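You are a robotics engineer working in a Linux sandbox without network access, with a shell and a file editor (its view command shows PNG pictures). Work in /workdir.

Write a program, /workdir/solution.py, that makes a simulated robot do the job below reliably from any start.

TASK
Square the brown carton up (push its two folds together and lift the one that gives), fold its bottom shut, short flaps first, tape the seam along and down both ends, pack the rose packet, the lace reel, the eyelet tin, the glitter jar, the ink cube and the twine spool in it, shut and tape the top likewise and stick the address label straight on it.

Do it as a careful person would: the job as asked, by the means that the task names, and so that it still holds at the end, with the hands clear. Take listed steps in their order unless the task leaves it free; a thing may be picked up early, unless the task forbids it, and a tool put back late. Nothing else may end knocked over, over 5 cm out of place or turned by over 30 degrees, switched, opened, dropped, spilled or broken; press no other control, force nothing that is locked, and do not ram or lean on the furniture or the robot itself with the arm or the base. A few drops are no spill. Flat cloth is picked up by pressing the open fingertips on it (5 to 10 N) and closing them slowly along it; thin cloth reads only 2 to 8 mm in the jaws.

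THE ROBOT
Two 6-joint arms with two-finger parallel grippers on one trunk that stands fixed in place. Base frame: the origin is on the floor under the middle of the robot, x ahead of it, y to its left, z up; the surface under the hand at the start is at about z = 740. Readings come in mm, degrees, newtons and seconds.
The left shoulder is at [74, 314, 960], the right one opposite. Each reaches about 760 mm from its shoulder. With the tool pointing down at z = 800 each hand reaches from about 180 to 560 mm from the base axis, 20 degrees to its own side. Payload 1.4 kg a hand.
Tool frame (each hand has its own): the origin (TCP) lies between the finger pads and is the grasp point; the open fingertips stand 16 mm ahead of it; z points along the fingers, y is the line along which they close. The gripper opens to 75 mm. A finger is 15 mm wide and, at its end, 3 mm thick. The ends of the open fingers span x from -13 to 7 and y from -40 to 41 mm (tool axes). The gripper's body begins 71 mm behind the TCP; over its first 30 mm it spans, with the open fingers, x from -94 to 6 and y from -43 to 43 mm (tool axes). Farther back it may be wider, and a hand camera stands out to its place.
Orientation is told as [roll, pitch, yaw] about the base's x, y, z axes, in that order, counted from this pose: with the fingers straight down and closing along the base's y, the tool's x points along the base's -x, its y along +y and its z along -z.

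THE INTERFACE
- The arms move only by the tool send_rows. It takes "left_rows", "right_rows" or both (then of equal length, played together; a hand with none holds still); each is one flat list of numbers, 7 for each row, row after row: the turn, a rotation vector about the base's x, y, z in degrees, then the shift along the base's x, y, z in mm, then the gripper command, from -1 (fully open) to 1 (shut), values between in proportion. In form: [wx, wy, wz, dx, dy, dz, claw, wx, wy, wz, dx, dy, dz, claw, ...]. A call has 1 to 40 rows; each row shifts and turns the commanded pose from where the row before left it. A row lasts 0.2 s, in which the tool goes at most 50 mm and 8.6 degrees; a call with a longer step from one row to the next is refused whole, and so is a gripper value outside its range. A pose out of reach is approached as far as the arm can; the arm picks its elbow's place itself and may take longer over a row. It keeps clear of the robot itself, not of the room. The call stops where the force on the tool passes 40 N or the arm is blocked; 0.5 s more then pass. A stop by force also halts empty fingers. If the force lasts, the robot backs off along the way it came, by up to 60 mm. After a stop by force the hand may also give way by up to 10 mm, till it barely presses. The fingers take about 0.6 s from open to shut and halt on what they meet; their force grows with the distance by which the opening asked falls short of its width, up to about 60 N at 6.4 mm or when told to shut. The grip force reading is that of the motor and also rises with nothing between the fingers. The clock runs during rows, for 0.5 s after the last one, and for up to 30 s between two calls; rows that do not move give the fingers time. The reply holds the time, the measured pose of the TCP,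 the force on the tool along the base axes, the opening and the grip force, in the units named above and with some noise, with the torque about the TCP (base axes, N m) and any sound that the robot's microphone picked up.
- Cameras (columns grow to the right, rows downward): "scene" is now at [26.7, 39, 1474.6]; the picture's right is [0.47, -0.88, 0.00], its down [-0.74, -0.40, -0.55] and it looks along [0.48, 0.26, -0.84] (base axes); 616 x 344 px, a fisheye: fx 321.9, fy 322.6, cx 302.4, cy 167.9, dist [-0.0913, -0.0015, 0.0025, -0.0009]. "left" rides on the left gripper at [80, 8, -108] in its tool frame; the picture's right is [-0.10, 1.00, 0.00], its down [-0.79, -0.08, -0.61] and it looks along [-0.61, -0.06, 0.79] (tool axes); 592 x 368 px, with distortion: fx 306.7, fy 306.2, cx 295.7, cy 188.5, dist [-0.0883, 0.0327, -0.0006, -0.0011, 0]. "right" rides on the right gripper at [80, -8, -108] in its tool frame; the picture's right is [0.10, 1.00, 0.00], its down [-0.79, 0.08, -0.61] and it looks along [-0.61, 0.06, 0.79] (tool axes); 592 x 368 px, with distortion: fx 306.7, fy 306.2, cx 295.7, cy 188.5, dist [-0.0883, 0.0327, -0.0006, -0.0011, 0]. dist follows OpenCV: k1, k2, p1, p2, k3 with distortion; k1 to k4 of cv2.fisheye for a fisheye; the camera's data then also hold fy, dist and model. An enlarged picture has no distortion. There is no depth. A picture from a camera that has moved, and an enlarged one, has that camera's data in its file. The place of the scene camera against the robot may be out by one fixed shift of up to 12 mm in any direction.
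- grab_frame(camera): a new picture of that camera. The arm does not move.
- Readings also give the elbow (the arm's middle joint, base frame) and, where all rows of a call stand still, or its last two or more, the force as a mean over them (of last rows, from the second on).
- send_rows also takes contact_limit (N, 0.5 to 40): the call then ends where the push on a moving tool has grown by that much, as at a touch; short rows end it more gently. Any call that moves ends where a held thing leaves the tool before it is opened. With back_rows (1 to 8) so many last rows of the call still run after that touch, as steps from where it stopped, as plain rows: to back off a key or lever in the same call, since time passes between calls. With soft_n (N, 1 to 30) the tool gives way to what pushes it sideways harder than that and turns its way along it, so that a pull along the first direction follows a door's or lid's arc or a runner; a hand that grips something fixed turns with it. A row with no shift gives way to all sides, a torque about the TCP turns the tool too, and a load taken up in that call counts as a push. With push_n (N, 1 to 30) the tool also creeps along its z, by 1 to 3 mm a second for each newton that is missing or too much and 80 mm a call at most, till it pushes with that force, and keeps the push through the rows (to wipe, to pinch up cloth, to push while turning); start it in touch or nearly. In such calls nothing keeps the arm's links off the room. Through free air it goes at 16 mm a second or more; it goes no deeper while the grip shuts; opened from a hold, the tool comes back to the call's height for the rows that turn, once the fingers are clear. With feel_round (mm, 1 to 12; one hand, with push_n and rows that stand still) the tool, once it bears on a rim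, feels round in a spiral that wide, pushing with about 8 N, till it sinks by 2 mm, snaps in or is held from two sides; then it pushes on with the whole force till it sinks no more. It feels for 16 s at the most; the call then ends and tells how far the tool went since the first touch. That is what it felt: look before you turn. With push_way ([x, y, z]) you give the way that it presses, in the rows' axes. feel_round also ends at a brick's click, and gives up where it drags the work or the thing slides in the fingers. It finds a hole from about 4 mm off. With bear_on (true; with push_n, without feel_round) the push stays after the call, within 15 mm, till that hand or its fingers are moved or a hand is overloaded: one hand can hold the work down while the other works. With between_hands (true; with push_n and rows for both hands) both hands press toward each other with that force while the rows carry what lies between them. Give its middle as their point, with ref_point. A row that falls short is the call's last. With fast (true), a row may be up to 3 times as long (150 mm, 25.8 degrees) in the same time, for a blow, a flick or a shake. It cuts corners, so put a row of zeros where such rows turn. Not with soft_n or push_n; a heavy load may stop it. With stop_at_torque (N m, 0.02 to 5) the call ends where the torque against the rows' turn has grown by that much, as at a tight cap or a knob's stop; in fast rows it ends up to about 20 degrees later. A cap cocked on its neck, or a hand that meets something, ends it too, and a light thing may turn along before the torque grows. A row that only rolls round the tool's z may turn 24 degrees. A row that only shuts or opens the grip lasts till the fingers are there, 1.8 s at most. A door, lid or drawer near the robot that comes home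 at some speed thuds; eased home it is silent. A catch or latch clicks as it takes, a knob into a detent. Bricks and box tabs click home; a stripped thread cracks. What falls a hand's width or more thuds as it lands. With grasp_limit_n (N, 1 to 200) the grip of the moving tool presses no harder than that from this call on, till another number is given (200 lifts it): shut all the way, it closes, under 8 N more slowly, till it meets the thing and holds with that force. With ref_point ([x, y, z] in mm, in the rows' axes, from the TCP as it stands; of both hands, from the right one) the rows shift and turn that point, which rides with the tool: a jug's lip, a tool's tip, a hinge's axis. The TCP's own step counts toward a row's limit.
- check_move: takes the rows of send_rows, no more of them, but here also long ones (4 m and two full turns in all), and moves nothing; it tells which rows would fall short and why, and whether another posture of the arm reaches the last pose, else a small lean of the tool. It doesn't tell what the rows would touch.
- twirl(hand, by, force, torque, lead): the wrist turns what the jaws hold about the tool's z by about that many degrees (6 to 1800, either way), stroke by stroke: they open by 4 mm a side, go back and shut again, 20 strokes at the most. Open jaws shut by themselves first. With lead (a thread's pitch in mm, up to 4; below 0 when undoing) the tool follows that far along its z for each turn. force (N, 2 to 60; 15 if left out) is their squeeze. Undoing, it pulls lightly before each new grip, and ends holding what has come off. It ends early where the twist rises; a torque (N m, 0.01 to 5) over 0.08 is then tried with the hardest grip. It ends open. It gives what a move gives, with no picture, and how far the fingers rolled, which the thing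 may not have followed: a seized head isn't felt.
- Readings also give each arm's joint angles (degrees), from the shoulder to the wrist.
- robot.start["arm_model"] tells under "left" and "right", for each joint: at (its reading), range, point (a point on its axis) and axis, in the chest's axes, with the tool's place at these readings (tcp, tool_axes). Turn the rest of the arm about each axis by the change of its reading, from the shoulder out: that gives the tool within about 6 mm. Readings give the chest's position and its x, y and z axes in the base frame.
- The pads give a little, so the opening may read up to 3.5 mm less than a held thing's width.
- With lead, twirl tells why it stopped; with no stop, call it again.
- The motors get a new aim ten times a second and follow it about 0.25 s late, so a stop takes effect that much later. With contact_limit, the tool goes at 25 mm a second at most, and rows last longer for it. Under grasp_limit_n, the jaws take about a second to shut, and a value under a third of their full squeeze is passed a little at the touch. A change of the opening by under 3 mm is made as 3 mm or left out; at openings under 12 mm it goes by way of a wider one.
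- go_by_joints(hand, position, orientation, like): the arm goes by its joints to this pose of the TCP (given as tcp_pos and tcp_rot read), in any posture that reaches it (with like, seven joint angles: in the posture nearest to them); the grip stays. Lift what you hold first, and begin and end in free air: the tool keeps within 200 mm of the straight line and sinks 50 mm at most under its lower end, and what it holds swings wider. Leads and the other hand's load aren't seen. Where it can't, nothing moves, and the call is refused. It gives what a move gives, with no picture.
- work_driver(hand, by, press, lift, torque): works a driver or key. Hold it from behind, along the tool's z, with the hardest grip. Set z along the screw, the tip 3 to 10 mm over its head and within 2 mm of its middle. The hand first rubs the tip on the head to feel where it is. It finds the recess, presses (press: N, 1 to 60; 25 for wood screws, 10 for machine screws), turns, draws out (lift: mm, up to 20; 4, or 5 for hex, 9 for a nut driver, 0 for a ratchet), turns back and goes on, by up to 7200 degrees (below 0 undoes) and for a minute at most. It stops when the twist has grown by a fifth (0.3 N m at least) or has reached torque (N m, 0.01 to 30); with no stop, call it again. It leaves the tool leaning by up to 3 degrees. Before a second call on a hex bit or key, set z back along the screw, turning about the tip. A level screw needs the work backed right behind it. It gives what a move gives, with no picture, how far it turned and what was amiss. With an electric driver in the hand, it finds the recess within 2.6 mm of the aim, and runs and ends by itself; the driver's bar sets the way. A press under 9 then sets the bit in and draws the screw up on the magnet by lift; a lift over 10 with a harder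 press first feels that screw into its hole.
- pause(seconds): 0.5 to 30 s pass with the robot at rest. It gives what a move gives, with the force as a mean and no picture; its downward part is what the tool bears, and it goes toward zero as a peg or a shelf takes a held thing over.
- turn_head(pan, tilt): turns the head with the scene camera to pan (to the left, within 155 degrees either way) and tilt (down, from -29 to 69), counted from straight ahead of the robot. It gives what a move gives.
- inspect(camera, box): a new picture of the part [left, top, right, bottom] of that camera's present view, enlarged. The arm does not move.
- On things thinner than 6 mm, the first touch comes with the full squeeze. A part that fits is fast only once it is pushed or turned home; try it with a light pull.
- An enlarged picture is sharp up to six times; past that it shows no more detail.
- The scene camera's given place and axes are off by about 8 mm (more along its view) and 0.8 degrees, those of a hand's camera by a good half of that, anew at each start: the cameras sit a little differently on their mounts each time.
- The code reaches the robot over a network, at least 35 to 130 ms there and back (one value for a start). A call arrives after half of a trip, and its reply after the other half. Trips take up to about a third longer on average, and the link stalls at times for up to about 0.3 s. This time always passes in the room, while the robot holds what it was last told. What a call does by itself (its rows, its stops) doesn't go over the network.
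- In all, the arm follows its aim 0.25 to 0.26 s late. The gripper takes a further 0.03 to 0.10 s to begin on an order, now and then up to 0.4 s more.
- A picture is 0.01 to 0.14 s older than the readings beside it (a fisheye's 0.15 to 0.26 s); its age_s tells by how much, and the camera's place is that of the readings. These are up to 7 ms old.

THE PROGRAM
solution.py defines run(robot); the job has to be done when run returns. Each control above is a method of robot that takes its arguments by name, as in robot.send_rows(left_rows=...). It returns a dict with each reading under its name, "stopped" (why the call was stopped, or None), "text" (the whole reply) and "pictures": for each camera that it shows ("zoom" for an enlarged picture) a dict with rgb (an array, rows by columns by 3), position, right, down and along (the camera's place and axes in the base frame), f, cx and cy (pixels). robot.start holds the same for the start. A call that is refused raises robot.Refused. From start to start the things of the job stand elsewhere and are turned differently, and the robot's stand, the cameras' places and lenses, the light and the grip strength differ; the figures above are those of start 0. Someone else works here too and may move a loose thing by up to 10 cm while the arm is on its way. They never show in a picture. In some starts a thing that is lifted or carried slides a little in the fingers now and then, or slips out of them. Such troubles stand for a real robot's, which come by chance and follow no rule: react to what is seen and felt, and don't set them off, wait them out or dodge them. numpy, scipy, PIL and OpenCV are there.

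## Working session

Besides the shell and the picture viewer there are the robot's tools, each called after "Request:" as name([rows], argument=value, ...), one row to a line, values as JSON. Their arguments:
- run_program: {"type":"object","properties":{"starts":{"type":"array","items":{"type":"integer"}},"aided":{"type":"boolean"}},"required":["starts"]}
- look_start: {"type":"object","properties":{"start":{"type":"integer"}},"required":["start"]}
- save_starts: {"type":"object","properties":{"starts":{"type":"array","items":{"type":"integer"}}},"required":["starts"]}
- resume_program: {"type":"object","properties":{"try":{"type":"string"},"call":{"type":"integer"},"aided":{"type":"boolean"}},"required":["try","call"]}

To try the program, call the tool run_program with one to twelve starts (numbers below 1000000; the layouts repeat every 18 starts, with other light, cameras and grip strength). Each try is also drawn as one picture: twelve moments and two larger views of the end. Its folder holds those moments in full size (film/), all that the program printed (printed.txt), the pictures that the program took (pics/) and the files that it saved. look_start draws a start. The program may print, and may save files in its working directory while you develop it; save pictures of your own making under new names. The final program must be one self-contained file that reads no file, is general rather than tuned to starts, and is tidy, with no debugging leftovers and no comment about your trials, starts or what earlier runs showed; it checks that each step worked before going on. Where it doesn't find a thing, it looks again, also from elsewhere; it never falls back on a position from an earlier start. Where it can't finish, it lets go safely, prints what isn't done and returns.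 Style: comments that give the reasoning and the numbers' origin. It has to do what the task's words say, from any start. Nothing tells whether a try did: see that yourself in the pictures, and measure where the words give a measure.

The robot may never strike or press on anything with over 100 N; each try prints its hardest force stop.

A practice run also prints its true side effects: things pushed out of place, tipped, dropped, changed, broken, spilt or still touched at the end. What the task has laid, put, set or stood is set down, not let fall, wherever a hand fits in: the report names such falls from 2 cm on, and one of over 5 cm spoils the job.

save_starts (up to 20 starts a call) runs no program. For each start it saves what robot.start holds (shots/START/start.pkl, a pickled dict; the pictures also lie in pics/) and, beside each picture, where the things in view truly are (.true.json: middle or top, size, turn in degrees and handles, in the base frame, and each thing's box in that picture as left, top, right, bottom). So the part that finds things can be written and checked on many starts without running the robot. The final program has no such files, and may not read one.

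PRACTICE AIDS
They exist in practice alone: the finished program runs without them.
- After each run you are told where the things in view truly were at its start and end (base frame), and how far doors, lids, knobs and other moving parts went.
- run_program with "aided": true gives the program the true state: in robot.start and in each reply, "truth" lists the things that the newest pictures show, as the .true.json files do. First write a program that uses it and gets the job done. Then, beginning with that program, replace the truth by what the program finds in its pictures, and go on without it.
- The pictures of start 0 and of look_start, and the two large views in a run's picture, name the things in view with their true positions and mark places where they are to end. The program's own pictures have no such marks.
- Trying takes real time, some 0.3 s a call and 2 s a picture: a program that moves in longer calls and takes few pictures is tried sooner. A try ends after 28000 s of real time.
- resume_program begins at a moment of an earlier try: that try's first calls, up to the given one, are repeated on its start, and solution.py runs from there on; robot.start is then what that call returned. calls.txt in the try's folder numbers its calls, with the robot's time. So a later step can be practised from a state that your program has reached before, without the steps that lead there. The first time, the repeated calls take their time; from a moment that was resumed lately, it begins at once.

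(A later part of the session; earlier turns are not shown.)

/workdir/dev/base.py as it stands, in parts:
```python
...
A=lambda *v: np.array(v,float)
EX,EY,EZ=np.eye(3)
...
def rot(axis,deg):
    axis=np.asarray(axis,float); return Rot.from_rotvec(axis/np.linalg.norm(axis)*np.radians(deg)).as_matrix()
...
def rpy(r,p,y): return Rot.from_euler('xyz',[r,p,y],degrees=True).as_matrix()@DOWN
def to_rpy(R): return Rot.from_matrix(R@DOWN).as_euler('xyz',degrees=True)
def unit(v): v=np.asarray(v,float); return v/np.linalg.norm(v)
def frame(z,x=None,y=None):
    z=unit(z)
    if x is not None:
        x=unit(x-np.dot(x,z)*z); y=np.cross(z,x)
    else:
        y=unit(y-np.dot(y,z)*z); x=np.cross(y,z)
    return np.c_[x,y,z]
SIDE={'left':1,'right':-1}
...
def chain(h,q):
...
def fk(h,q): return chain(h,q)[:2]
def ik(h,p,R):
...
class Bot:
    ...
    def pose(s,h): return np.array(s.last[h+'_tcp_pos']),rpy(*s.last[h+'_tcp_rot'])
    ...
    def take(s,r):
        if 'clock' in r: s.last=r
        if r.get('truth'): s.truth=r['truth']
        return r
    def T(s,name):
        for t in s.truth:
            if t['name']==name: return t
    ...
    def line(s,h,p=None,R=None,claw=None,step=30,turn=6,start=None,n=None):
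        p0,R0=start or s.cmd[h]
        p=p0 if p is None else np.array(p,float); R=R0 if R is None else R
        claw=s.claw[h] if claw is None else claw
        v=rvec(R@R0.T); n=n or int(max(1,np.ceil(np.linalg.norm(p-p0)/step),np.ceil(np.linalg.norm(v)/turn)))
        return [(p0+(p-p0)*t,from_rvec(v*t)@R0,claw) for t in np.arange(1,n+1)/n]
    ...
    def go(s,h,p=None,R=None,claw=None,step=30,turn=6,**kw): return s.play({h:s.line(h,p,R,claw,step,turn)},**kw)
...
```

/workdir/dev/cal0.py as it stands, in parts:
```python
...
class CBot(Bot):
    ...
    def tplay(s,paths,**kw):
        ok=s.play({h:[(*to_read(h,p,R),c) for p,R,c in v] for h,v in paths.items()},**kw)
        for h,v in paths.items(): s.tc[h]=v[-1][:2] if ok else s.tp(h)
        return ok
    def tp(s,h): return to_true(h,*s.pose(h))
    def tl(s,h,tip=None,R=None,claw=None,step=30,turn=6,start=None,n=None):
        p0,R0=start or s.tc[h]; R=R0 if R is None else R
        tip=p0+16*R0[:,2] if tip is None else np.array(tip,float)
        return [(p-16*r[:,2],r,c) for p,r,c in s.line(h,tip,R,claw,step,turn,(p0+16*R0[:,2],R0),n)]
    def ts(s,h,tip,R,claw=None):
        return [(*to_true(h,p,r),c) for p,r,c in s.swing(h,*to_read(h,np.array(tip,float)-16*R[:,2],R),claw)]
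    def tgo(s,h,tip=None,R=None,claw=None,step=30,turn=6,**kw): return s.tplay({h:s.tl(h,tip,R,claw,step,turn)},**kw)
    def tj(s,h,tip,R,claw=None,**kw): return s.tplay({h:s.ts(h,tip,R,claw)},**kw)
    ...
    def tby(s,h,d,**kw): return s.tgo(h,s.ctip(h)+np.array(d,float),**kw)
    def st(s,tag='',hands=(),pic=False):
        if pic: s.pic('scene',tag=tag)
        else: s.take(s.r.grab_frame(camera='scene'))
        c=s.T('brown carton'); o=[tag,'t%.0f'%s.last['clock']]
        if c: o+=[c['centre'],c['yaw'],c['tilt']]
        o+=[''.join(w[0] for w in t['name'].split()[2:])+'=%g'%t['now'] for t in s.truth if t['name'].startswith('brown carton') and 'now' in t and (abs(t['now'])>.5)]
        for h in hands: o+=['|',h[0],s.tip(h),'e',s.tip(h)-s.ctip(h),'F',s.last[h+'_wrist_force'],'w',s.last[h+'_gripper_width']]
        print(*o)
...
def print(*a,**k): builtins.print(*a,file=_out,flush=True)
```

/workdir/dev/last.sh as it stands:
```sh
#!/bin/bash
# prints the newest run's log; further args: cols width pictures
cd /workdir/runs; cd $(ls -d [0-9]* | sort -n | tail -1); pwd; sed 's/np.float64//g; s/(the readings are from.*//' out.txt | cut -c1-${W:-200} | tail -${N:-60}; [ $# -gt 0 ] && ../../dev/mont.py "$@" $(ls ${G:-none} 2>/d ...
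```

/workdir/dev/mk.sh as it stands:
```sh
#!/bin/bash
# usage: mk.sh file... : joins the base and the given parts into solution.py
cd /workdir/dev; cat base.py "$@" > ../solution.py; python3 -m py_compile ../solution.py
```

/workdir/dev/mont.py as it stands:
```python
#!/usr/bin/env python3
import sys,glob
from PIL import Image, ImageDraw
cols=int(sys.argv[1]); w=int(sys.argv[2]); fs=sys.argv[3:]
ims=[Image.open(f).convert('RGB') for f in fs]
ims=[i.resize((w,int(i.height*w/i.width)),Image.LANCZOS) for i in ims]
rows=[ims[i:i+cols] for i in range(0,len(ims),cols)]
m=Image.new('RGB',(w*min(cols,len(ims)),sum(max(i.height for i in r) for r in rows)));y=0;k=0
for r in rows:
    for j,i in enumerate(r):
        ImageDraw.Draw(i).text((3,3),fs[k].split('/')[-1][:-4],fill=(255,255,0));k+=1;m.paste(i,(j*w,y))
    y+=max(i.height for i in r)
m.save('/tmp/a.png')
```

```bash
cd /workdir; dev/mont.py 2 1400 runs/009_start0/fleft.png runs/009_start0/fright.png; for i in $(seq 0 17); do python3 -c "
import json
t=json.load(open('shots/$i/pics/000_scene.true.json'))['things']
print($i,[(x['name'][13:],x['now']) for x in t if 'wall' in x['name']],[x['size'] for x in t if x['name']=='brown carton'])"; done; cat runs/006_start0/out.txt runs/007_start0/out.txt runs/008_start0/out.txt | cut -c1-200 | sed 's/np.float64//g' | head -70
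```

```text
0 [('back wall', 178.0), ('left wall', 2.0)] [[240.0, 101.0, 4.0]]
1 [('left wall', 2.0), ('back wall', 178.0)] [[240.0, 101.0, 4.0]]
2 [('left wall', 2.0), ('back wall', 178.0)] [[240.0, 101.0, 4.0]]
3 [('left wall', 2.0), ('back wall', 178.0)] [[240.0, 101.0, 4.0]]
4 [('back wall', 178.0), ('left wall', 2.0)] [[240.0, 101.0, 4.0]]
5 [('left wall', 2.0), ('back wall', 178.0)] [[240.0, 101.0, 4.0]]
6 [('left wall', 2.0)] [[240.0, 101.0, 4.0]]
7 [('left wall', 2.0)] [[240.0, 101.0, 4.0]]
8 [('back wall', 178.0), ('left wall', 2.0)] []
9 [('left wall', 2.0), ('back wall', 178.0)] [[240.0, 101.0, 4.0]]
10 [('left wall', 2.0), ('back wall', 178.0)] [[240.0, 101.0, 4.0]]
11 [('back wall', 178.0), ('left wall', 2.0)] [[240.0, 101.0, 4.0]]
12 [('left wall', 2.0)] [[240.0, 101.0, 4.0]]
13 [('back wall', 178.0), ('left wall', 2.0)] [[240.0, 101.0, 4.0]]
14 [('back wall', 178.0), ('left wall', 2.0)] [[240.0, 101.0, 4.0]]
15 [('left wall', 2.0), ('back wall', 178.0)] [[240.0, 101.0, 4.0]]
16 [('back wall', 178.0), ('left wall', 2.0)] [[240.0, 101.0, 4.0]]
17 [('left wall', 2.0)] [[240.0, 101.0, 4.0]]
a t12 [405.0, 35.0, 742.0] -90.0 0 lw=2 bw=178 | l [408.  164.  753.1] e [ 3.  -1.   3.1] F [1.4, -0.7, -0.6] w 0.0 | r [ 407.  -268.9  748.6] e [ 2.   1.1 -1.4] F [-0.3, 0.4, 0.5] w 0.0
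z ((747.0), (750.0), 1.0) ((747.0), (745.5), 0.9)
z ((744.0), (747.2), 0.9) ((744.0), (741.8), 0.7)
z ((741.0), (742.7), 2.3) ((741.0), (739.8), 1.9)
z ((738.0), (740.2), 1.6) ((738.0), (739.0), 5.5)
z ((735.0), (738.9), 4.5) ((735.0), (738.5), 10.5)
z ((732.0), (738.1), 9.0) ((732.0), (738.0), 14.6)
b0 t20 [405.0, 35.0, 742.0] -90.0 0 lw=2 bw=178 | l [406.8 156.3 740.7] e [ 1.8 -0.7  2.7] F [-1.3, 1.9, 1.1] w 0.0 | r [ 406.5 -265.6  738.9] e [ 1.5 -3.6  0.9] F [3.6, -7.4, 10.5] w 0.0
b1 t21 [405.0, 35.0, 742.0] -90.0 0 lw=2 bw=178 | l [406.5 155.9 740.5] e [ 1.5 -1.1  2.5] F [-1.3, 0.0, 1.2] w 0.0 | r [ 406.2 -264.7  738.4] e [  1.2 -10.7   0.4] F [-1.2, -9.9, 14.0] w 0.0
b2 t22 [405.0, 35.0, 742.0] -90.0 0 lw=2 bw=178 | l [406.5 155.9 740.5] e [ 1.5 -1.1  2.5] F [-0.8, 1.2, 0.3] w 0.0 | r [ 406.1 -263.5  738.3] e [  1.1 -17.5   0.3] F [-1.8, -12.8, 16.8] w 0.0
b3 t23 [405.0, 35.0, 742.0] -90.0 0 lw=2 bw=178 | l [406.5 155.9 740.5] e [ 1.5 -1.1  2.5] F [-0.7, 1.7, 0.7] w 0.0 | r [ 405.6 -262.5  737.8] e [  0.6 -24.5  -0.2] F [1.7, -17.0, 22.2] w 0.0
c6 t25 [404.0, 47.0, 743.0] -90.0 1 lw=2 bw=178 | l [404.7 166.  739.5] e [-0.3 10.   1.5] F [3.5, 1.4, 1.4] w 0.0 | r [ 407.9 -244.7  745.1] e [ 2.9 -7.5 -8.9] F [2.7, -3.4, -1.1] w 0.0
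c12 t27 [404.0, 39.0, 748.0] -90.0 3 lw=2 bw=178 | l [404.4 157.8 739.5] e [-0.6 11.8  1.5] F [-2.2, 4.8, 1.1] w 0.0 | r [ 406.9 -252.   762.5] e [ 1.9 -7.3 -7.3] F [-0.2, -2.7, -1.7] w 0.0
c25 t29 [403.0, 33.0, 757.0] -89.0 7 lw=2 bw=178 | l [403.1 149.5 739.2] e [-1.9 18.5  1.2] F [5.1, 4.3, 4.4] w 0.0 | r [ 406.7 -255.7  794.3] e [ 1.7 -7.  -8.4] F [0.9, -3.4, -2.2] w 0.0
c45 t31 [403.0, 35.0, 770.0] -89.0 13 lw=2 bw=178 | l [402.1 147.8 737.9] e [-2.9 36.8 -0.1] F [1.0, 14.5, 17.9] w 0.0 | r [ 407.4 -246.7  835.3] e [  2.4  -8.5 -10.9] F [-2.4, -4.0, 0.7] w 0.0
  stopped: stopped in row 6 (left hand): the force on the tool passed its limit at 44 N (the readings are from after the stop); the commanded pose is now the measured one
c70 t33 [405.0, 36.0, 772.0] -88.0 15 lw=2 bw=178 | l [401.8 152.2 738.8] e [0. 0. 0.] F [-1.0, 2.0, 5.8] w 0.0 | r [ 415.8 -246.5  846.4] e [0. 0. 0.] F [2.8, -3.3, 0.8] w 0.0
  stopped: stopped in row 5 (left hand): the force on the tool passed its limit at 47 N (the readings are from after the stop); the commanded pose is now the measured one
c90 t35 [407.0, 33.0, 742.0] -87.0 0 lw=2 lbf=-1 ltf=-1 bw=178 fbf=1 ftf=1 | l [401.8 153.1 738.9] e [0. 0. 0.] F [2.3, 2.3, 4.9] w 0.0 | r [ 421.7 -242.3  849.7] e [0. 0. 0.] F [-0.4, 0.1, 1.0] w 0.0
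  stopped: stopped in row 5 (left hand): the force on the tool passed its limit at 52 N (the readings are from after the stop); the commanded pose is now the measured one
c100 t37 [407.0, 33.0, 742.0] -87.0 0 lw=2 lbf=-1 ltf=-1 bw=178 fbf=1 ftf=1 | l [401.2 154.6 739. ] e [0. 0. 0.] F [-0.6, 4.6, 10.0] w 0.0 | r [ 411.7 -180.   872.7] e [0. 0. 0.] F [-4.5, 1.4, -0.1] w
d t38 [407.0, 33.0, 742.0] -87.0 0 lw=2 lbf=-1 ltf=-1 fbf=1 bw=178 ftf=1 | l [401.4 154.5 739.1] e [ 0.2 -0.1  0.1] F [-1.1, 4.4, 8.8] w 0.0 | r [ 411.8 -220.4  871.2] e [ 0.1 -0.4 -1.5] F [-2.8, 1.2,
e t41 [407.0, 33.0, 742.0] -87.0 0 lw=2 lbf=-1 ltf=-1 fbf=1 ftf=1 bw=178 | l [401.4 154.5 739.1] e [ 0.2 -0.1  0.1] F [0.3, 3.9, 9.3] w 0.0 | r [ 411.6 -279.1  873.4] e [-0.1  0.9  0.7] F [-2.2, 0.7, 
f t41 [407.0, 33.0, 742.0] -87.0 0 lw=2 lbf=-1 ltf=-1 fbf=1 ftf=1 bw=178
a t15 [405.0, 31.0, 742.0] -90.0 0 lw=2 bw=178 | l [406.9 150.1 737.5] e [1.9 0.1 8.5] F [-0.9, 3.0, 18.1] w 0.0 | r [ 406.5 -269.3  743.7] e [ 1.5  0.7 -1.3] F [0.3, 0.4, 1.2] w 0.0
b t17 [405.0, 31.0, 743.0] -90.0 0 lw=2 bw=178 | l [406.8 150.  737.5] e [ 1.8 -0.   8.5] F [0.0, 2.8, 15.8] w 0.0 | r [ 405.4 -260.8  740.9] e [  0.4 -12.8  -7.1] F [2.4, -8.9, 4.6] w 0.0
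c t19 [407.0, 31.0, 752.0] -89.0 4 lw=2 bw=178 | l [406.8 150.  737.5] e [ 1.8 -0.   8.5] F [-0.5, 3.8, 15.4] w 0.0 | r [ 409.6 -258.6  774.6] e [  4.6 -18.6 -15.4] F [-1.8, -7.2, 0.6] w 0.0
d0 t20 [408.0, 31.0, 750.0] -88.0 3 lw=2 bw=178 | l [406.8 150.1 737.5] e [1.8 0.1 8.5] F [-0.6, 4.2, 15.6] w 0.0 | r [ 414.4 -256.9  768.2] e [  9.4 -26.9 -21.8] F [-3.8, -13.0, 0.6] w 0.0
d1 t22 [409.0, 32.0, 749.0] -88.0 3 lw=2 bw=178 | l [406.8 150.2 737.5] e [1.8 0.2 8.5] F [0.1, 3.2, 16.7] w 0.0 | r [ 416.2 -256.1  763.3] e [ 11.2 -36.1 -26.7] F [2.2, -19.2, 0.1] w 0.0
d2 t23 [409.0, 32.0, 747.0] -88.0 2 lw=2 bw=178 | l [406.7 150.9 737.5] e [1.7 0.9 8.5] F [0.7, 4.8, 16.7] w 0.0 | r [ 418.3 -254.3  758.1] e [ 13.3 -44.3 -31.9] F [3.2, -22.8, -0.9] w 0.0
d3 t24 [410.0, 35.0, 746.0] -88.0 1 lw=2 bw=178 | l [406.6 152.6 737.5] e [1.6 2.6 8.5] F [1.6, 5.2, 18.1] w 0.0 | r [ 419.1 -251.1  754.9] e [ 14.1 -51.1 -35.1] F [3.7, -24.7, -0.1] w 0.0
d4 t25 [410.0, 37.0, 745.0] -87.0 1 lw=2 bw=178 | l [406.3 154.9 737.3] e [1.3 4.9 8.3] F [1.7, 6.2, 18.6] w 0.0 | r [ 420.5 -247.8  751.1] e [ 15.5 -57.8 -38.9] F [2.5, -26.3, 0.4] w 0.0
d5 t26 [410.0, 40.0, 744.0] -87.0 0 lw=2 bw=178 | l [406.3 157.2 737.2] e [1.3 7.2 8.2] F [2.6, 7.3, 19.0] w 0.0 | r [ 421.3 -244.1  747.5] e [ 16.3 -64.1 -42.5] F [1.5, -29.0, -1.0] w 0.0
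d6 t27 [410.0, 43.0, 743.0] -87.0 0 lw=2 bw=178 | l [406.  160.4 737.2] e [ 1.  10.4  8.2] F [1.8, 9.1, 20.3] w 0.0 | r [ 422.2 -240.4  745.3] e [ 17.2 -70.4 -44.7] F [3.1, -31.3, -3.1] w 0.0
  stopped: stopped in row 2 (right hand): the arm was blocked (hand on something outside); the commanded pose is now the measured one
d7 t29 [410.0, 46.0, 742.0] -87.0 0 lw=2 bw=178 | l [405.7 164.1 738.8] e [ 0.7 14.1  9.8] F [0.3, 1.8, 3.3] w 0.0 | r [ 424.9 -247.1  740.8] e [0. 0. 0.] F [-0.2, -0.2, -0.4] w 0.0
d8 t30 [410.0, 46.0, 742.0] -87.0 0 lw=2 bw=178 | l [405.8 164.3 738.7] e [ 0.8 14.3  9.7] F [1.1, 0.9, 4.0] w 0.0 | r [ 424.8 -245.   740.6] e [-0.1 -7.9 -0.2] F [2.1, -7.5, 4.3] w 0.0cat: runs/006_start0/out.txt: No such file or directory
```

View /tmp/a.png

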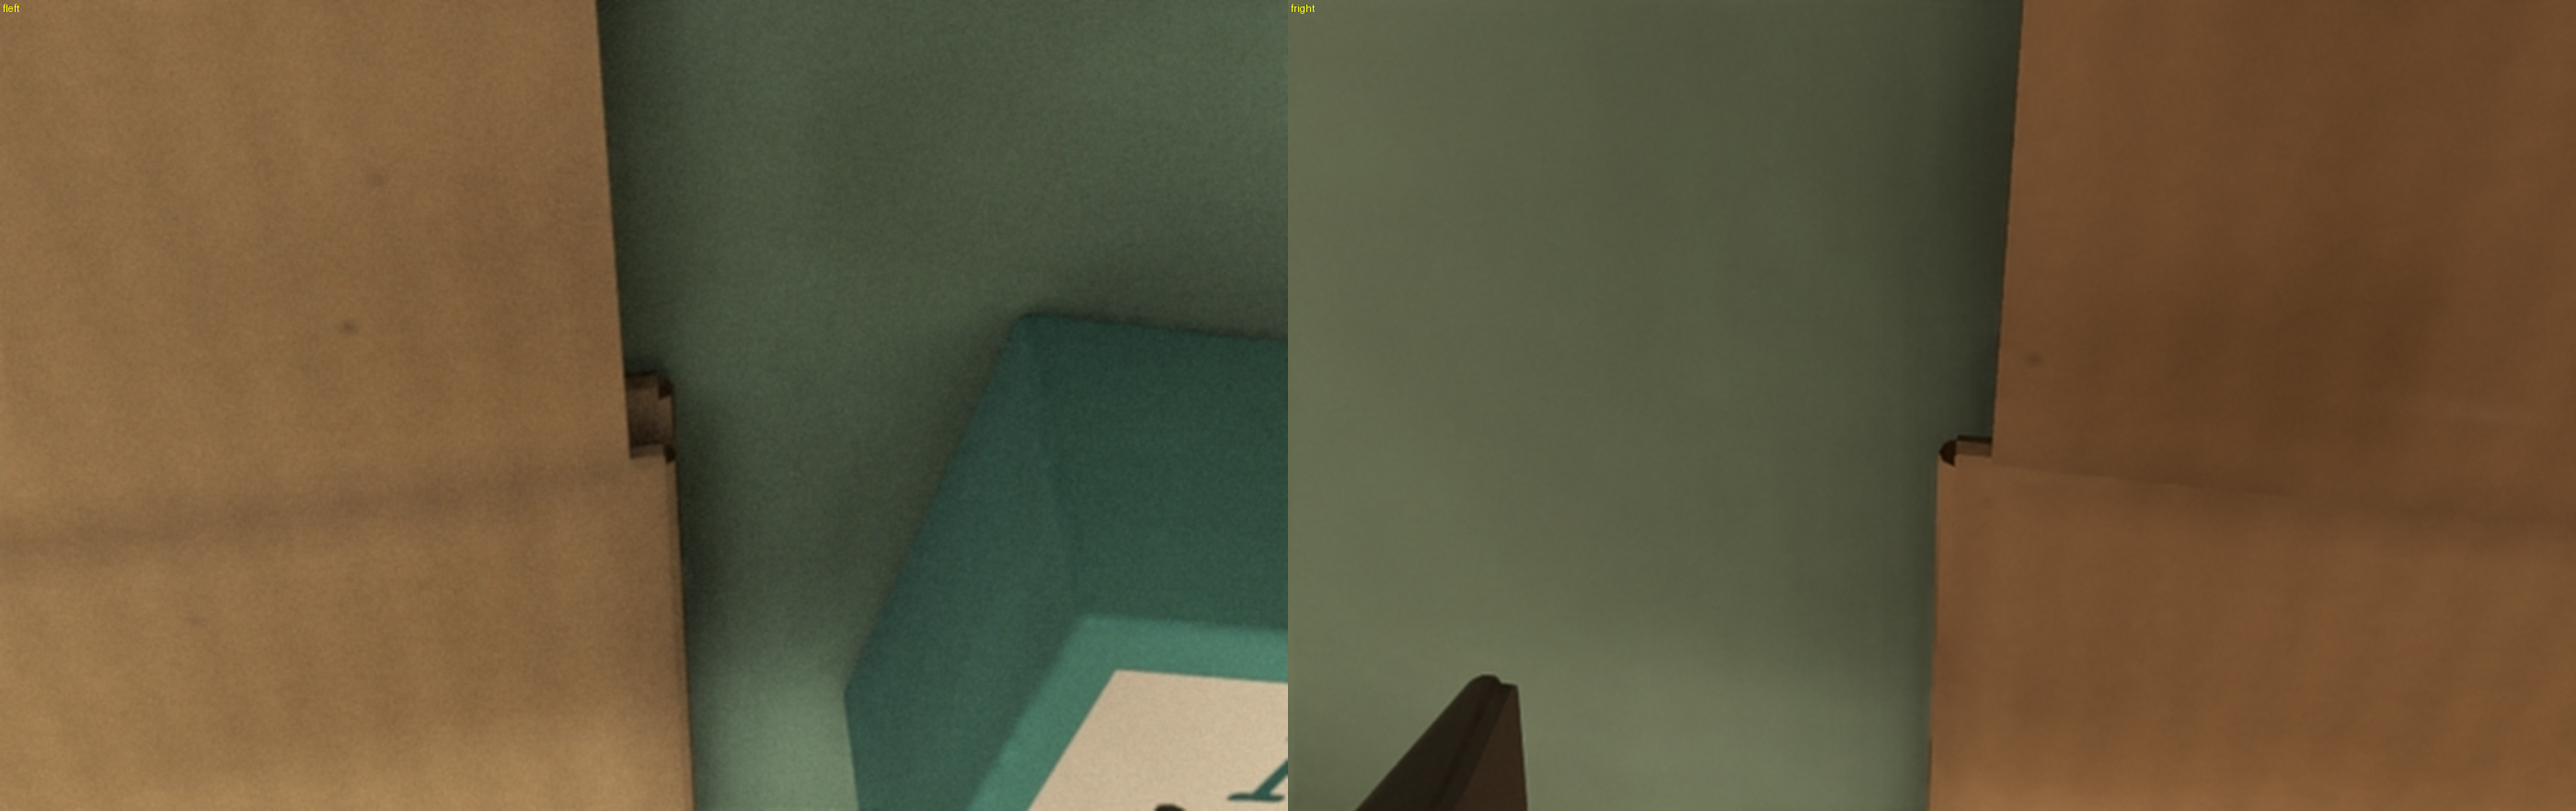

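```bash
cd /workdir; head -c 1500 runs/009_start0/calls.txt; echo; cat > dev/e7.py <<'EOF'
def jac(h,q,pt):
    p,R,P,Ax,_=chain(h,q)
    return np.array([np.r_[np.cross(Ax[i],pt-P[i])/1000,Ax[i]] for i in range(6)]).T
def run(robot):
    b=CBot(robot); D=[]
    def rec(h):
        b.take(robot.pause(seconds=.5))
        q=b.q(h); qc,_=ik(h,*b.cmd[h]); p,R=b.pose(h)
        W=np.r_[b.last[h+'_wrist_force'],b.last[h+'_wrist_torque']]
        t=jac(h,q,p).T@W; D.append((h,q,qc,W,t)); 
        print(h[0],'dq',np.round(q-qc,1),'tau',np.round(t,2).tolist(),'F',W[:3])
    h='right'
    b.tj(h,A(300,-330,850),rpy(0,0,0),1); b.tgo(h,A(300,-330,745),step=15); rec(h)
    for d in ([0,0,-15],[0,0,-8],[0,20,0],[0,10,0],[0,-50,0],[0,-10,0],[0,30,0],[15,0,0],[-30,0,0],[15,0,0]):
        b.tby(h,d,step=5); rec(h)
    b.go(h,None,rot(EZ,8)@b.cmd[h][1]); rec(h)
    b.go(h,None,rot(EZ,-8)@b.cmd[h][1]); rec(h)
    b.tby(h,[0,0,100]); rec(h)
    pickle.dump(D,open('D.pkl','wb'))
EOF
dev/mk.sh cal0.py e7.py
```

```text
1 4.4 s send_rows
2 5.8 s turn_head
3 6.0 s grab_frame
4 9.2 s send_rows
5 10.4 s send_rows
6 10.6 s grab_frame
7 10.7 s inspect
8 12.1 s send_rows
9 16.0 s send_rows
10 17.2 s send_rows
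11 17.3 s grab_frame
12 17.4 s inspect
13 18.9 s send_rows
14 20.5 s send_rows
15 22.8 s send_rows
16 24.8 s send_rows
17 26.6 s send_rows
18 26.7 s grab_frame
19 27.6 s send_rows
20 27.7 s grab_frame
21 28.9 s send_rows
22 29.0 s grab_frame
23 30.3 s send_rows
24 30.4 s grab_frame
25 31.6 s send_rows
26 31.8 s grab_frame
27 33.0 s send_rows
28 33.1 s grab_frame
29 34.4 s send_rows
30 34.5 s grab_frame
31 35.8 s send_rows
32 35.9 s grab_frame
33 37.1 s send_rows
34 37.2 s grab_frame
35 38.5 s send_rows
36 38.6 s grab_frame
```

Request:
resume_program(try="005_start0", call=2, aided=true)

```text
start 0: the program ran to its end; ended at 45 s after 29 calls; force stops 1, the hardest at 56 N; side effects: none; picture: runs/011_start0/film.png
truly, at the start (base frame, mm): brown carton middle [405.0, 35.0, 742.0], turned -90.0 degrees; rose packet middle [387.0, 220.0, 757.0], turned 75.0 degrees; brown carton inside top [360.0, 35.0, 828.0], turned -90.0 degrees; lace reel middle [267.0, 219.0, 753.0], turned 16.0 degrees; eyelet tin middle [332.0, 386.0, 753.0], turned 11.0 degrees; glitter jar middle [620.0, 325.0, 759.0], turned 45.0 degrees; ink cube middle [603.0, 218.0, 752.0], turned 109.0 degrees; twine spool middle [607.0, 117.0, 759.0], turned -140.0 degrees; address label middle [640.0, -180.0, 815.0], turned -90.0 degrees; brown carton back bottom flap middle [311.0, -135.0, 752.0], turned to 0.0 degrees (shut 90.0, open 0.0); brown carton front bottom flap middle [311.0, 35.0, 742.0], turned to 0.0 degrees (shut 90.0, open 0.0); brown carton left bottom flap middle [315.0, 70.0, 749.0], turned to 0.0 degrees (shut 90.0, open 0.0); brown carton back wall middle [405.0, -135.0, 752.0], turned to 178.0 degrees (shut 90.0, open 0.0); brown carton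 left wall middle [405.0, 70.0, 749.0], turned to 2.0 degrees (shut 90.0, open 0.0); brown carton back top flap middle [499.0, -135.0, 752.0], turned to 0.0 degrees (shut 90.0, open 0.0); second stapler arm middle [417.0, 485.0, 781.0], turned to -0.0 degrees (shut 0.0, open 9.0)
truly, at the end (base frame, mm): brown carton middle [405.0, 35.0, 742.0], turned -90.0 degrees; rose packet middle [387.0, 220.0, 757.0], turned 75.0 degrees; brown carton inside top [360.0, 35.0, 828.0], turned -90.0 degrees; lace reel middle [267.0, 219.0, 753.0], turned 16.0 degrees; eyelet tin middle [332.0, 386.0, 753.0], turned 11.0 degrees; glitter jar middle [620.0, 325.0, 759.0], turned 45.0 degrees; ink cube middle [603.0, 218.0, 752.0], turned 109.0 degrees; twine spool middle [607.0, 117.0, 759.0], turned -140.0 degrees; address label middle [640.0, -180.0, 815.0], turned -90.0 degrees; red tape gun middle [419.0, -416.0, 769.0], turned 10.0 degrees; brown carton right bottom flap middle [315.0, -170.0, 745.0], turned to -0.0 degrees (shut 90.0, open 0.0); brown carton back bottom flap middle [311.0, -135.0, 752.0], turned to 0.0 degrees (shut 90.0, open 0.0); brown carton right wall middle [405.0, -170.0, 745.0], turned to 2.0 degrees (shut 90.0, open 0.0); brown carton back wall middle [405.0, -135.0, 752.0], turned to 178.0 degrees (shut 90.0, open 0.0); brown carton back top flap middle [499.0, -135.0, 752.0], turned to 0.0 degrees (shut 90.0, open 0.0); parcel tape roll middle [435.0, -590.0, 764.0], turned -90.0 degrees
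truly, parts that move: brown carton back bottom flap turns from 90 (shut) to 0 (open) degrees: 0 at the start, 0 to 0 on the way, 0 at the end; brown carton front bottom flap turns from 90 (shut) to 0 (open) degrees: 0 at the start, 0 to 0 on the way, 0 at the end; brown carton left bottom flap turns from 90 (shut) to 0 (open) degrees: 0 at the start, 0 to 0 on the way, 0 at the end; brown carton back wall turns from 90 (shut) to 0 (open) degrees: 178 at the start, 178 to 178 on the way, 178 at the end; brown carton left wall turns from 90 (shut) to 0 (open) degrees: 2 at the start, 2 to 2 on the way, 2 at the end; brown carton back top flap turns from 90 (shut) to 0 (open) degrees: 0 at the start, 0 to 0 on the way, 0 at the end; second stapler arm turns from 0 (shut) to 9 (open) degrees: -0 at the start, -0 to -0 on the way, -0 at the end; brown carton right bottom flap turns from 90 (shut) to 0 (open) degrees: -0 at the start, -0 to -0 on the way, -0 at the end
```

```bash
cd /workdir; dev/last.sh
```

```text
/workdir/runs/011_start0
r dq [ 0.1  0.7 -0.2 -0.7 -0.2 -0.1] tau [-0.13, -0.07, 0.23, 0.25, 0.05, -0.01] F [-0.8 -0.4  1.1]
r dq [ 0.2 -0.7 -0.6  2.3 -0.1 -0.1] tau [0.11, -7.08, -4.02, 0.87, 0.06, -0.01] F [ 2.1  0.1 30.6]
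  stopped: stopped in row 2 (right hand): the force on the tool passed its limit at 56 N 
r dq [-0.1  0.   0.1 -0.2 -0.1  0. ] tau [-0.01, -4.73, -3.54, -0.21, 0.08, -0.01] F [ 3.4 -0.4 17.6]
r dq [-0.2  0.   0.2 -0.6  4.8 -1.2] tau [-1.55, -4.38, -3.31, -0.15, 1.26, -0.23] F [ 3.2 -6.3 16.6]
r dq [-0.2  0.1  0.3 -0.7  7.2 -2. ] tau [-2.47, -3.0, -1.85, 0.23, 1.97, -0.43] F [  1.2 -10.1  12.5]
r dq [ 0.1  0.   0.1  0.4 -4.8  0.9] tau [1.69, -3.97, -2.4, 0.34, -1.22, 0.2] F [ 2.4  6.2 16.4]
r dq [ 0.4  0.2  0.1  0.6 -7.   2. ] tau [2.15, -3.15, -1.54, 0.51, -1.62, 0.34] F [ 1.6  8.4 13.7]
r dq [-0.3  0.1 -0.1  0.  -0.5 -0.1] tau [-0.09, -4.84, -3.6, -0.21, 0.06, -0.01] F [ 3.4 -0.7 18. ]
r dq [-0.2  0.4  0.1  2.3 -0.2 -0.1] tau [-0.46, -2.36, -0.52, 0.95, 0.31, -0.07] F [-1.8 -1.7 11.7]
r dq [-0.2 -0.2 -0.1 -2.2 -0.4  0.2] tau [0.39, -6.86, -5.62, -0.55, -0.17, 0.06] F [ 6.3  1.  26.3]
r dq [-0.3 -0.2  0.5 -0.6 -0.4 -0.1] tau [0.01, -5.06, -3.48, 0.15, 0.03, 0.02] F [ 3.  -0.2 20.3]
r dq [-0.2  0.1 -0.1 -0.2 -0.   0.3] tau [-0.08, -4.62, -2.67, 0.4, 0.21, 0.01] F [ 1.  -0.3 19.2]
r dq [-0.1  0.2 -0.2  0.1 -0.2 -0.9] tau [0.07, -5.26, -3.09, 0.46, 0.13, -0.06] F [ 1.4 -0.1 21.8]
r dq [ 0.1  0.4  1.  -0.5 -0.2  0.1] tau [0.02, 0.33, 0.09, -0.24, 0.0, -0.01] F [ 0.6  0.  -1.9]
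```

```bash
cd /workdir; cat >> dev/cal0.py <<'EOF'
def jac(h,q,pt):
    p,R,P,Ax,_=chain(h,q)
    return np.array([np.r_[np.cross(Ax[i],pt-P[i])/1000,Ax[i]] for i in range(6)]).T
GIVE=A(.1,.1,.15,2.6,3.8,5)
def loaded(h,tip,R,F,claw=1):
    "true-frame command that rests at tip,R while the tip exerts F"
    q,m=ik(h,tip-16*R[:,2],R)
    if m<0: print('  unreachable',h,tip,q)
    return (*fk(h,q+GIVE*(jac(h,q,tip)[:3].T@np.array(F,float))),claw)
def lgo(b,goals,step=8,**kw):
    return b.tplay({h:[(p,R,g[2]) for p,R,_ in b.line(h,g[0],g[1],None,step,3,b.tc[h])] for h,g in goals.items()},**kw)
def tilt(b,h): return to_rpy(b.tp(h)[1])
EOF
cat > dev/e8.py <<'EOF'
def run(robot):
    b=CBot(robot)
    b.tj('left',A(405,164,850),rpy(0,0,0),1); b.tgo('left',A(405,164,743),step=15); b.tgo('left',A(405,140,743),step=5); b.tgo('left',A(405,146,743));b.tby('left',[0,0,80])
    b.st('a',['left'])
    c=b.T('brown carton')['centre']; yA=c[1]+122; yC=c[1]-292; x=c[0]
    RL=frame(A(0,-.05,-1),x=-EY); RR=frame(A(0,-.08,-1),x=EY)
    b.tplay({'left':b.ts('left',A(x,yA+10,830),RL,1),'right':b.ts('right',A(x,yC-11,830),RR,1)})
    b.tplay({'left':b.tl('left',A(x,yA+10,742),step=12),'right':b.tl('right',A(x,yC-11,745),step=12)})
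    b.st('b',SIDE)
    def both(F,zA,zC,tag,pic=False):
        d=np.sqrt(412**2-(zC-zA)**2); u=unit(A(0,d,zA-zC))
        lgo(b,{'left':loaded('left',A(x,yA+7,zA),RL,-u*F),'right':loaded('right',A(x,yA-d-8,zC),RR,u*F)})
        b.st(tag,SIDE,pic); print('    ',tilt(b,'left'),tilt(b,'right'))
        w=b.T('brown carton left wall'); return w and w['now']>5
    for k,(F,zA,zC) in enumerate([(5,742,745),(12,742,745),(12,742,765),(20,742,765),(26,742,765),(26,755,775),(29,755,775),(29,770,790)]):
        if both(F,zA,zC,f'c{k}',k>4): break
    b.take(robot.send_rows(left_rows=[0,0,0,0,0,0,1]*15,right_rows=[0,0,0,0,0,0,1]*15,between_hands=True,push_n=30)); print(b.last['text'][:1500]); b.st('d',SIDE,True)
EOF
dev/mk.sh cal0.py e8.py
```

```text
(no output)
```

Request:
resume_program(try="005_start0", call=2, aided=true)

```text
start 0: the program ran to its end; ended at 36 s after 27 calls; force stops 0; side effects: none; picture: runs/012_start0/film.png
truly, at the start (base frame, mm): brown carton middle [405.0, 35.0, 742.0], turned -90.0 degrees; rose packet middle [387.0, 220.0, 757.0], turned 75.0 degrees; brown carton inside top [360.0, 35.0, 828.0], turned -90.0 degrees; lace reel middle [267.0, 219.0, 753.0], turned 16.0 degrees; eyelet tin middle [332.0, 386.0, 753.0], turned 11.0 degrees; glitter jar middle [620.0, 325.0, 759.0], turned 45.0 degrees; ink cube middle [603.0, 218.0, 752.0], turned 109.0 degrees; twine spool middle [607.0, 117.0, 759.0], turned -140.0 degrees; address label middle [640.0, -180.0, 815.0], turned -90.0 degrees; brown carton back bottom flap middle [311.0, -135.0, 752.0], turned to 0.0 degrees (shut 90.0, open 0.0); brown carton front bottom flap middle [311.0, 35.0, 742.0], turned to 0.0 degrees (shut 90.0, open 0.0); brown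 carton left bottom flap middle [315.0, 70.0, 749.0], turned to 0.0 degrees (shut 90.0, open 0.0); brown carton back wall middle [405.0, -135.0, 752.0], turned to 178.0 degrees (shut 90.0, open 0.0); brown carton left wall middle [405.0, 70.0, 749.0], turned to 2.0 degrees (shut 90.0, open 0.0); brown carton back top flap middle [499.0, -135.0, 752.0], turned to 0.0 degrees (shut 90.0, open 0.0); second stapler arm middle [417.0, 485.0, 781.0], turned to -0.0 degrees (shut 0.0, open 9.0)
truly, at the end (base frame, mm): brown carton middle [404.0, 24.0, 742.0], turned -90.0 degrees; rose packet middle [388.0, 218.0, 757.0], turned 74.0 degrees; brown carton inside top [360.0, 24.0, 828.0], turned -90.0 degrees; lace reel middle [267.0, 219.0, 753.0], turned 16.0 degrees; eyelet tin middle [332.0, 386.0, 753.0], turned 11.0 degrees; glitter jar middle [620.0, 325.0, 759.0], turned 45.0 degrees; address label middle [640.0, -180.0, 815.0], turned -90.0 degrees; brown carton back wall middle [406.0, -146.0, 752.0], turned to 178.0 degrees (shut 90.0, open 0.0); brown carton left wall middle [404.0, 59.0, 749.0], turned to 2.0 degrees (shut 90.0, open 0.0); brown carton back top flap middle [499.0, -145.0, 752.0], turned to 0.0 degrees (shut 90.0, open 0.0); brown carton back bottom flap middle [312.0, -147.0, 752.0], turned to 0.0 degrees (shut 90.0, open 0.0); brown carton front top flap middle [498.0, 24.0, 742.0], turned to 0.0 degrees (shut 90.0, open 0.0); brown carton left top flap middle [494.0, 60.0, 749.0], turned to 0.0 degrees (shut 90.0, open 0.0); brown carton front bottom flap middle [311.0, 23.0, 742.0], turned to 0.0 degrees (shut 90.0, open 0.0); brown carton left bottom flap middle [314.0, 58.0, 749.0], turned to 0.0 degrees (shut 90.0, open 0.0); label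 feeder middle [666.0, -180.0, 777.0], turned -90.0 degrees
truly, parts that move: brown carton back bottom flap turns from 90 (shut) to 0 (open) degrees: 0 at the start, 0 to 0 on the way, 0 at the end; brown carton front bottom flap turns from 90 (shut) to 0 (open) degrees: 0 at the start, 0 to 0 on the way, 0 at the end; brown carton left bottom flap turns from 90 (shut) to 0 (open) degrees: 0 at the start, 0 to 0 on the way, 0 at the end; brown carton back wall turns from 90 (shut) to 0 (open) degrees: 178 at the start, 178 to 178 on the way, 178 at the end; brown carton left wall turns from 90 (shut) to 0 (open) degrees: 2 at the start, 2 to 2 on the way, 2 at the end; brown carton back top flap turns from 90 (shut) to 0 (open) degrees: 0 at the start, 0 to 0 on the way, 0 at the end; second stapler arm turns from 0 (shut) to 9 (open) degrees: -0 at the start, -0 to -0 on the way, -0 at the end; brown carton left top flap turns from 90 (shut) to 0 (open) degrees: 0 at the start, 0 to 0 on the way, 0 at the end
```

```bash
cd /workdir; W=260 G='c5.png c7.png d.png' dev/last.sh 2 616
```

```text
/workdir/runs/012_start0
a t16 [405.0, 23.0, 742.0] -90.0 0 lw=2 bw=178 | l [409.1 147.  823.3] e [4.1 1.  0.3] F [-3.0, 1.1, -1.1] w 0.0
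b t22 [405.0, 22.0, 746.0] -90.0 2 lw=2 bw=178 | l [421.6 145.9 751.8] e [16.6 -9.1  9.8] F [1.3, 0.5, 14.0] w 0.0 | r [ 407.7 -277.   746.2] e [2.7 3.  1.2] F [-4.7, -0.6, 10.4] w 0.0
c0 t23 [405.0, 22.0, 746.0] -90.0 2 lw=2 bw=178 | l [421.9 141.  752.6] e [15.7  1.2  6.6] F [-0.2, 4.4, 14.4] w 0.0 | r [ 407.2 -273.8  746.2] e [  2.4 -11.2  -0.9] F [0.9, -7.7, 11.5] w 0.0
     [-2.6  5.5 90.2] [ -0.2  -4.5 -90. ]
c1 t25 [404.0, 24.0, 745.0] -90.0 2 lw=2 bw=178 | l [410.5 123.1 754.2] e [ 3.  -0.1  1.6] F [-3.4, 2.5, 1.2] w 0.0 | r [ 405.5 -246.1  748.6] e [ 1.1 -0.5 -2.6] F [-2.1, -1.0, 3.7] w 0.0
     [-0.4 10.4 89.4] [ -0.3   2.9 -89.6]
c2 t26 [404.0, 24.0, 742.0] -90.0 0 lw=2 bw=178 | l [410.4 122.8 754.5] e [ 2.7 -0.   1.5] F [0.6, -0.6, 0.5] w 0.0 | r [ 405.9 -244.4  768.1] e [ 1.7  0.9 -2.9] F [3.3, 0.2, -3.2] w 0.0
     [-0.4 10.7 89.4] [ -0.    3.3 -89.6]
c3 t28 [404.0, 24.0, 742.0] -90.0 0 lw=2 bw=178 | l [411.8 104.5 763.2] e [2.8 0.2 0.7] F [0.0, -0.1, 2.0] w 0.0 | r [ 404.9 -226.1  775.6] e [ 1.4  0.4 -1.5] F [-2.6, 0.6, -0.4] w 0.0
     [-0.4 16.2 88.9] [ -0.1   9.1 -89.5]
c4 t29 [404.0, 24.0, 742.0] -90.0 0 lw=2 bw=178 | l [411.8  91.3 770.6] e [2.2 0.3 0. ] F [-1.8, -0.4, 0.4] w 0.0 | r [ 404.  -212.7  781.4] e [ 1.1  0.1 -1.4] F [0.9, 0.2, -0.7] w 0.0
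     [-0.5 20.4 88. ] [ -0.1  13.2 -89.3]
c5 t30 [404.0, 24.0, 742.0] -90.0 0 lw=2 bw=178 | l [411.3  91.5 783.1] e [ 2.   0.4 -0.3] F [-0.6, 0.4, -1.4] w 0.0 | r [ 404.4 -212.9  789.4] e [ 1.5 -0.  -3.4] F [0.2, -0.1, -1.3] w 0.0
     [-0.5 20.4 87.9] [ -0.1  13.2 -89.3]
c6 t31 [404.0, 24.0, 742.0] -90.0 0 lw=2 bw=178 | l [411.1  85.1 788.4] e [1.7 0.4 0.6] F [1.0, 0.0, 0.5] w 0.0 | r [ 404.9 -204.7  793.7] e [ 2.3  1.6 -2.4] F [-0.7, 0.0, 0.8] w 0.0
     [-0.6 22.5 87.8] [ -0.   15.4 -89. ]
c7 t32 [404.0, 24.0, 742.0] -90.0 0 lw=2 bw=178 | l [412.7  85.8 802.8] e [3.5 1.  0. ] F [0.0, 0.5, -0.7] w 0.0 | r [ 404.5 -205.3  807.2] e [ 1.9  1.  -3.9] F [-1.0, -0.1, -0.3] w 0.0
     [-0.5 22.5 87.9] [ -0.1  15.4 -89.1]
clock: 35.7
left_tcp_pos: [407.3, 13.9, 820.2]
left_tcp_rot: [0.4, 22.5, 88.8]
left_wrist_force: [-2.6, 0.8, 1.5]
left_mean force: [-3.93, 1.92, 0.89]
left_wrist_torque: [-0.04, 0.01, -0.01]
left_gripper_width: 0.0
left_grasp_force: 46.1
left_joint angles: [27.4, 36.0, 0.0, 102.5, 31.6, 69.8, 117.9]
left_elbow: [214.9, 219.1, 1173.9]
right_tcp_pos: [404.8, -124.5, 824.2]
right_tcp_rot: [1.0, 16.5, -88.6]
right_wrist_force: [-0.3, -0.5, 1.6]
right_mean force: [-1.75, -0.59, 0.49]
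right_wrist_torque: [0.02, 0.02, 0.03]
right_gripper_width: 0.0
right_grasp_force: 40.6
right_joint angles: [14.0, 28.1, 0.0, 111.5, 35.6, 74.1, 103.4]
right_elbow: [199.9, -265.1, 1192.9]
left joints allow a turn about the tool's z of: [240.0, 0.0]
right joints allow a turn about the tool's z of: [10.0, -230.0]
chest position: [-0.1, -0.0, 959.9]
chest axes: [[1.0, 0.0, 0.0], [0.0, 1.0, 0.0], [0.0, 0.0, 1.0]]
head pan, tilt: [0.1, 55.0]
d t36 [404.0, 24.0, 742.0] -90.0 0 bw=178 lw=2 | l [410.3   5.6 806.3] e [  1.  -79.2   3.5] F [-2.6, 0.8, 1.5] w 0.0 | r [ 405.8 -123.8  806.7] e [ 3.2 82.5 -4.4] F [-0.3, -0.5, 1.6] w 0.0
```

```bash
cd /workdir; cat > dev/e8.py <<'EOF'
def run(robot):
    b=CBot(robot)
    b.tj('left',A(400,164,850),rpy(0,0,0),1); b.tgo('left',A(400,164,743),step=15); b.tgo('left',A(400,225,743),step=8);b.tby('left',[0,-10,0]);b.tby('left',[0,0,80])
    b.st('a',['left'])
    c=b.T('brown carton')['centre']; yA=c[1]+122; yC=c[1]-292; x=c[0]
    RL=frame(A(0,-.08,-1),x=-EY); RR=frame(A(0,-.05,-1),x=EY)
    b.tplay({'left':b.ts('left',A(x,yA+20,830),RL,1),'right':b.ts('right',A(x,yC-20,830),RR,1)})
    b.tplay({'left':b.tl('left',A(x,yA+20,741),step=12),'right':b.tl('right',A(x,yC-20,744),step=12)})
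    b.st('b',SIDE)
    def both(F,zA,zC,tag,pic=False):
        d=np.sqrt(412**2-(zC-zA)**2); u=unit(A(0,d,zA-zC))
        lgo(b,{'left':loaded('left',A(x,yA+7,zA),RL,-u*F),'right':loaded('right',A(x,yA-d-8,zC),RR,u*F)})
        b.st(tag,SIDE,pic); print('    ',tilt(b,'left'),tilt(b,'right'))
        w=b.T('brown carton left wall'); return w and w['now']>5
    for k,(F,zA,zC) in enumerate([(0,741,744),(5,741,744),(12,741,744),(12,741,765),(20,741,765),(26,741,765),(26,755,775),(29,755,775),(29,770,790)]):
        if both(F,zA,zC,f'c{k}',k>4): break
EOF
dev/mk.sh cal0.py e8.py
```

```text
(no output)
```

Request:
resume_program(try="005_start0", call=2, aided=true)

```text
start 0: the program ran to its end; ended at 33 s after 27 calls; force stops 0; side effects: none; picture: runs/013_start0/film.png
truly, at the start (base frame, mm): brown carton middle [405.0, 35.0, 742.0], turned -90.0 degrees; rose packet middle [387.0, 220.0, 757.0], turned 75.0 degrees; brown carton inside top [360.0, 35.0, 828.0], turned -90.0 degrees; lace reel middle [267.0, 219.0, 753.0], turned 16.0 degrees; eyelet tin middle [332.0, 386.0, 753.0], turned 11.0 degrees; glitter jar middle [620.0, 325.0, 759.0], turned 45.0 degrees; ink cube middle [603.0, 218.0, 752.0], turned 109.0 degrees; twine spool middle [607.0, 117.0, 759.0], turned -140.0 degrees; address label middle [640.0, -180.0, 815.0], turned -90.0 degrees; brown carton back bottom flap middle [311.0, -135.0, 752.0], turned to 0.0 degrees (shut 90.0, open 0.0); brown carton front bottom flap middle [311.0, 35.0, 742.0], turned to 0.0 degrees (shut 90.0, open 0.0); brown carton left bottom flap middle [315.0, 70.0, 749.0], turned to 0.0 degrees (shut 90.0, open 0.0); brown carton back wall middle [405.0, -135.0, 752.0],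 turned to 178.0 degrees (shut 90.0, open 0.0); brown carton left wall middle [405.0, 70.0, 749.0], turned to 2.0 degrees (shut 90.0, open 0.0); brown carton back top flap middle [499.0, -135.0, 752.0], turned to 0.0 degrees (shut 90.0, open 0.0); second stapler arm middle [417.0, 485.0, 781.0], turned to -0.0 degrees (shut 0.0, open 9.0)
truly, at the end (base frame, mm): brown carton middle [401.0, 82.0, 742.0], turned -89.0 degrees; rose packet middle [375.0, 274.0, 757.0], turned 88.0 degrees; brown carton inside top [356.0, 81.0, 829.0], turned -89.0 degrees; lace reel middle [267.0, 226.0, 753.0], turned 15.0 degrees; eyelet tin middle [332.0, 386.0, 753.0], turned 11.0 degrees; glitter jar middle [620.0, 325.0, 759.0], turned 45.0 degrees; ink cube middle [603.0, 218.0, 752.0], turned 109.0 degrees; twine spool middle [607.0, 117.0, 759.0], turned -140.0 degrees; address label middle [640.0, -180.0, 815.0], turned -90.0 degrees; brown carton left wall middle [400.0, 117.0, 749.0], turned to 2.0 degrees (shut 90.0, open 0.0); brown carton left top flap middle [490.0, 119.0, 749.0], turned to 0.1 degrees (shut 90.0, open 0.0); brown carton left bottom flap middle [310.0, 116.0, 749.0], turned to 0.1 degrees (shut 90.0, open 0.0); brown carton front top flap middle [495.0, 84.0, 742.0], turned to -0.0 degrees (shut 90.0, open 0.0); brown carton front bottom flap middle [307.0, 80.0, 742.0], turned to 0.0 degrees (shut 90.0, open 0.0); brown carton back wall middle [404.0, -88.0, 752.0], turned to 178.0 degrees (shut 90.0, open 0.0); brown carton back bottom flap middle [310.0, -89.0, 751.0], turned to 0.2 degrees (shut 90.0, open 0.0)
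truly, parts that move: brown carton back bottom flap turns from 90 (shut) to 0 (open) degrees: 0 at the start, 0 to 0.2 on the way, 0.2 at the end; brown carton front bottom flap turns from 90 (shut) to 0 (open) degrees: 0 at the start, 0 to 0.1 on the way, 0 at the end; brown carton left bottom flap turns from 90 (shut) to 0 (open) degrees: 0 at the start, 0 to 0.1 on the way, 0.1 at the end; brown carton back wall turns from 90 (shut) to 0 (open) degrees: 178 at the start, 178 to 178 on the way, 178 at the end; brown carton left wall turns from 90 (shut) to 0 (open) degrees: 2 at the start, 2 to 2 on the way, 2 at the end; brown carton back top flap turns from 90 (shut) to 0 (open) degrees: 0 at the start, 0 to 0.2 on the way, 0.2 at the end; second stapler arm turns from 0 (shut) to 9 (open) degrees: -0 at the start, -0 to -0 on the way, -0 at the end; brown carton left top flap turns from 90 (shut) to 0 (open) degrees: 0 at the start, 0 to 0.1 on the way, 0.1 at the end
```

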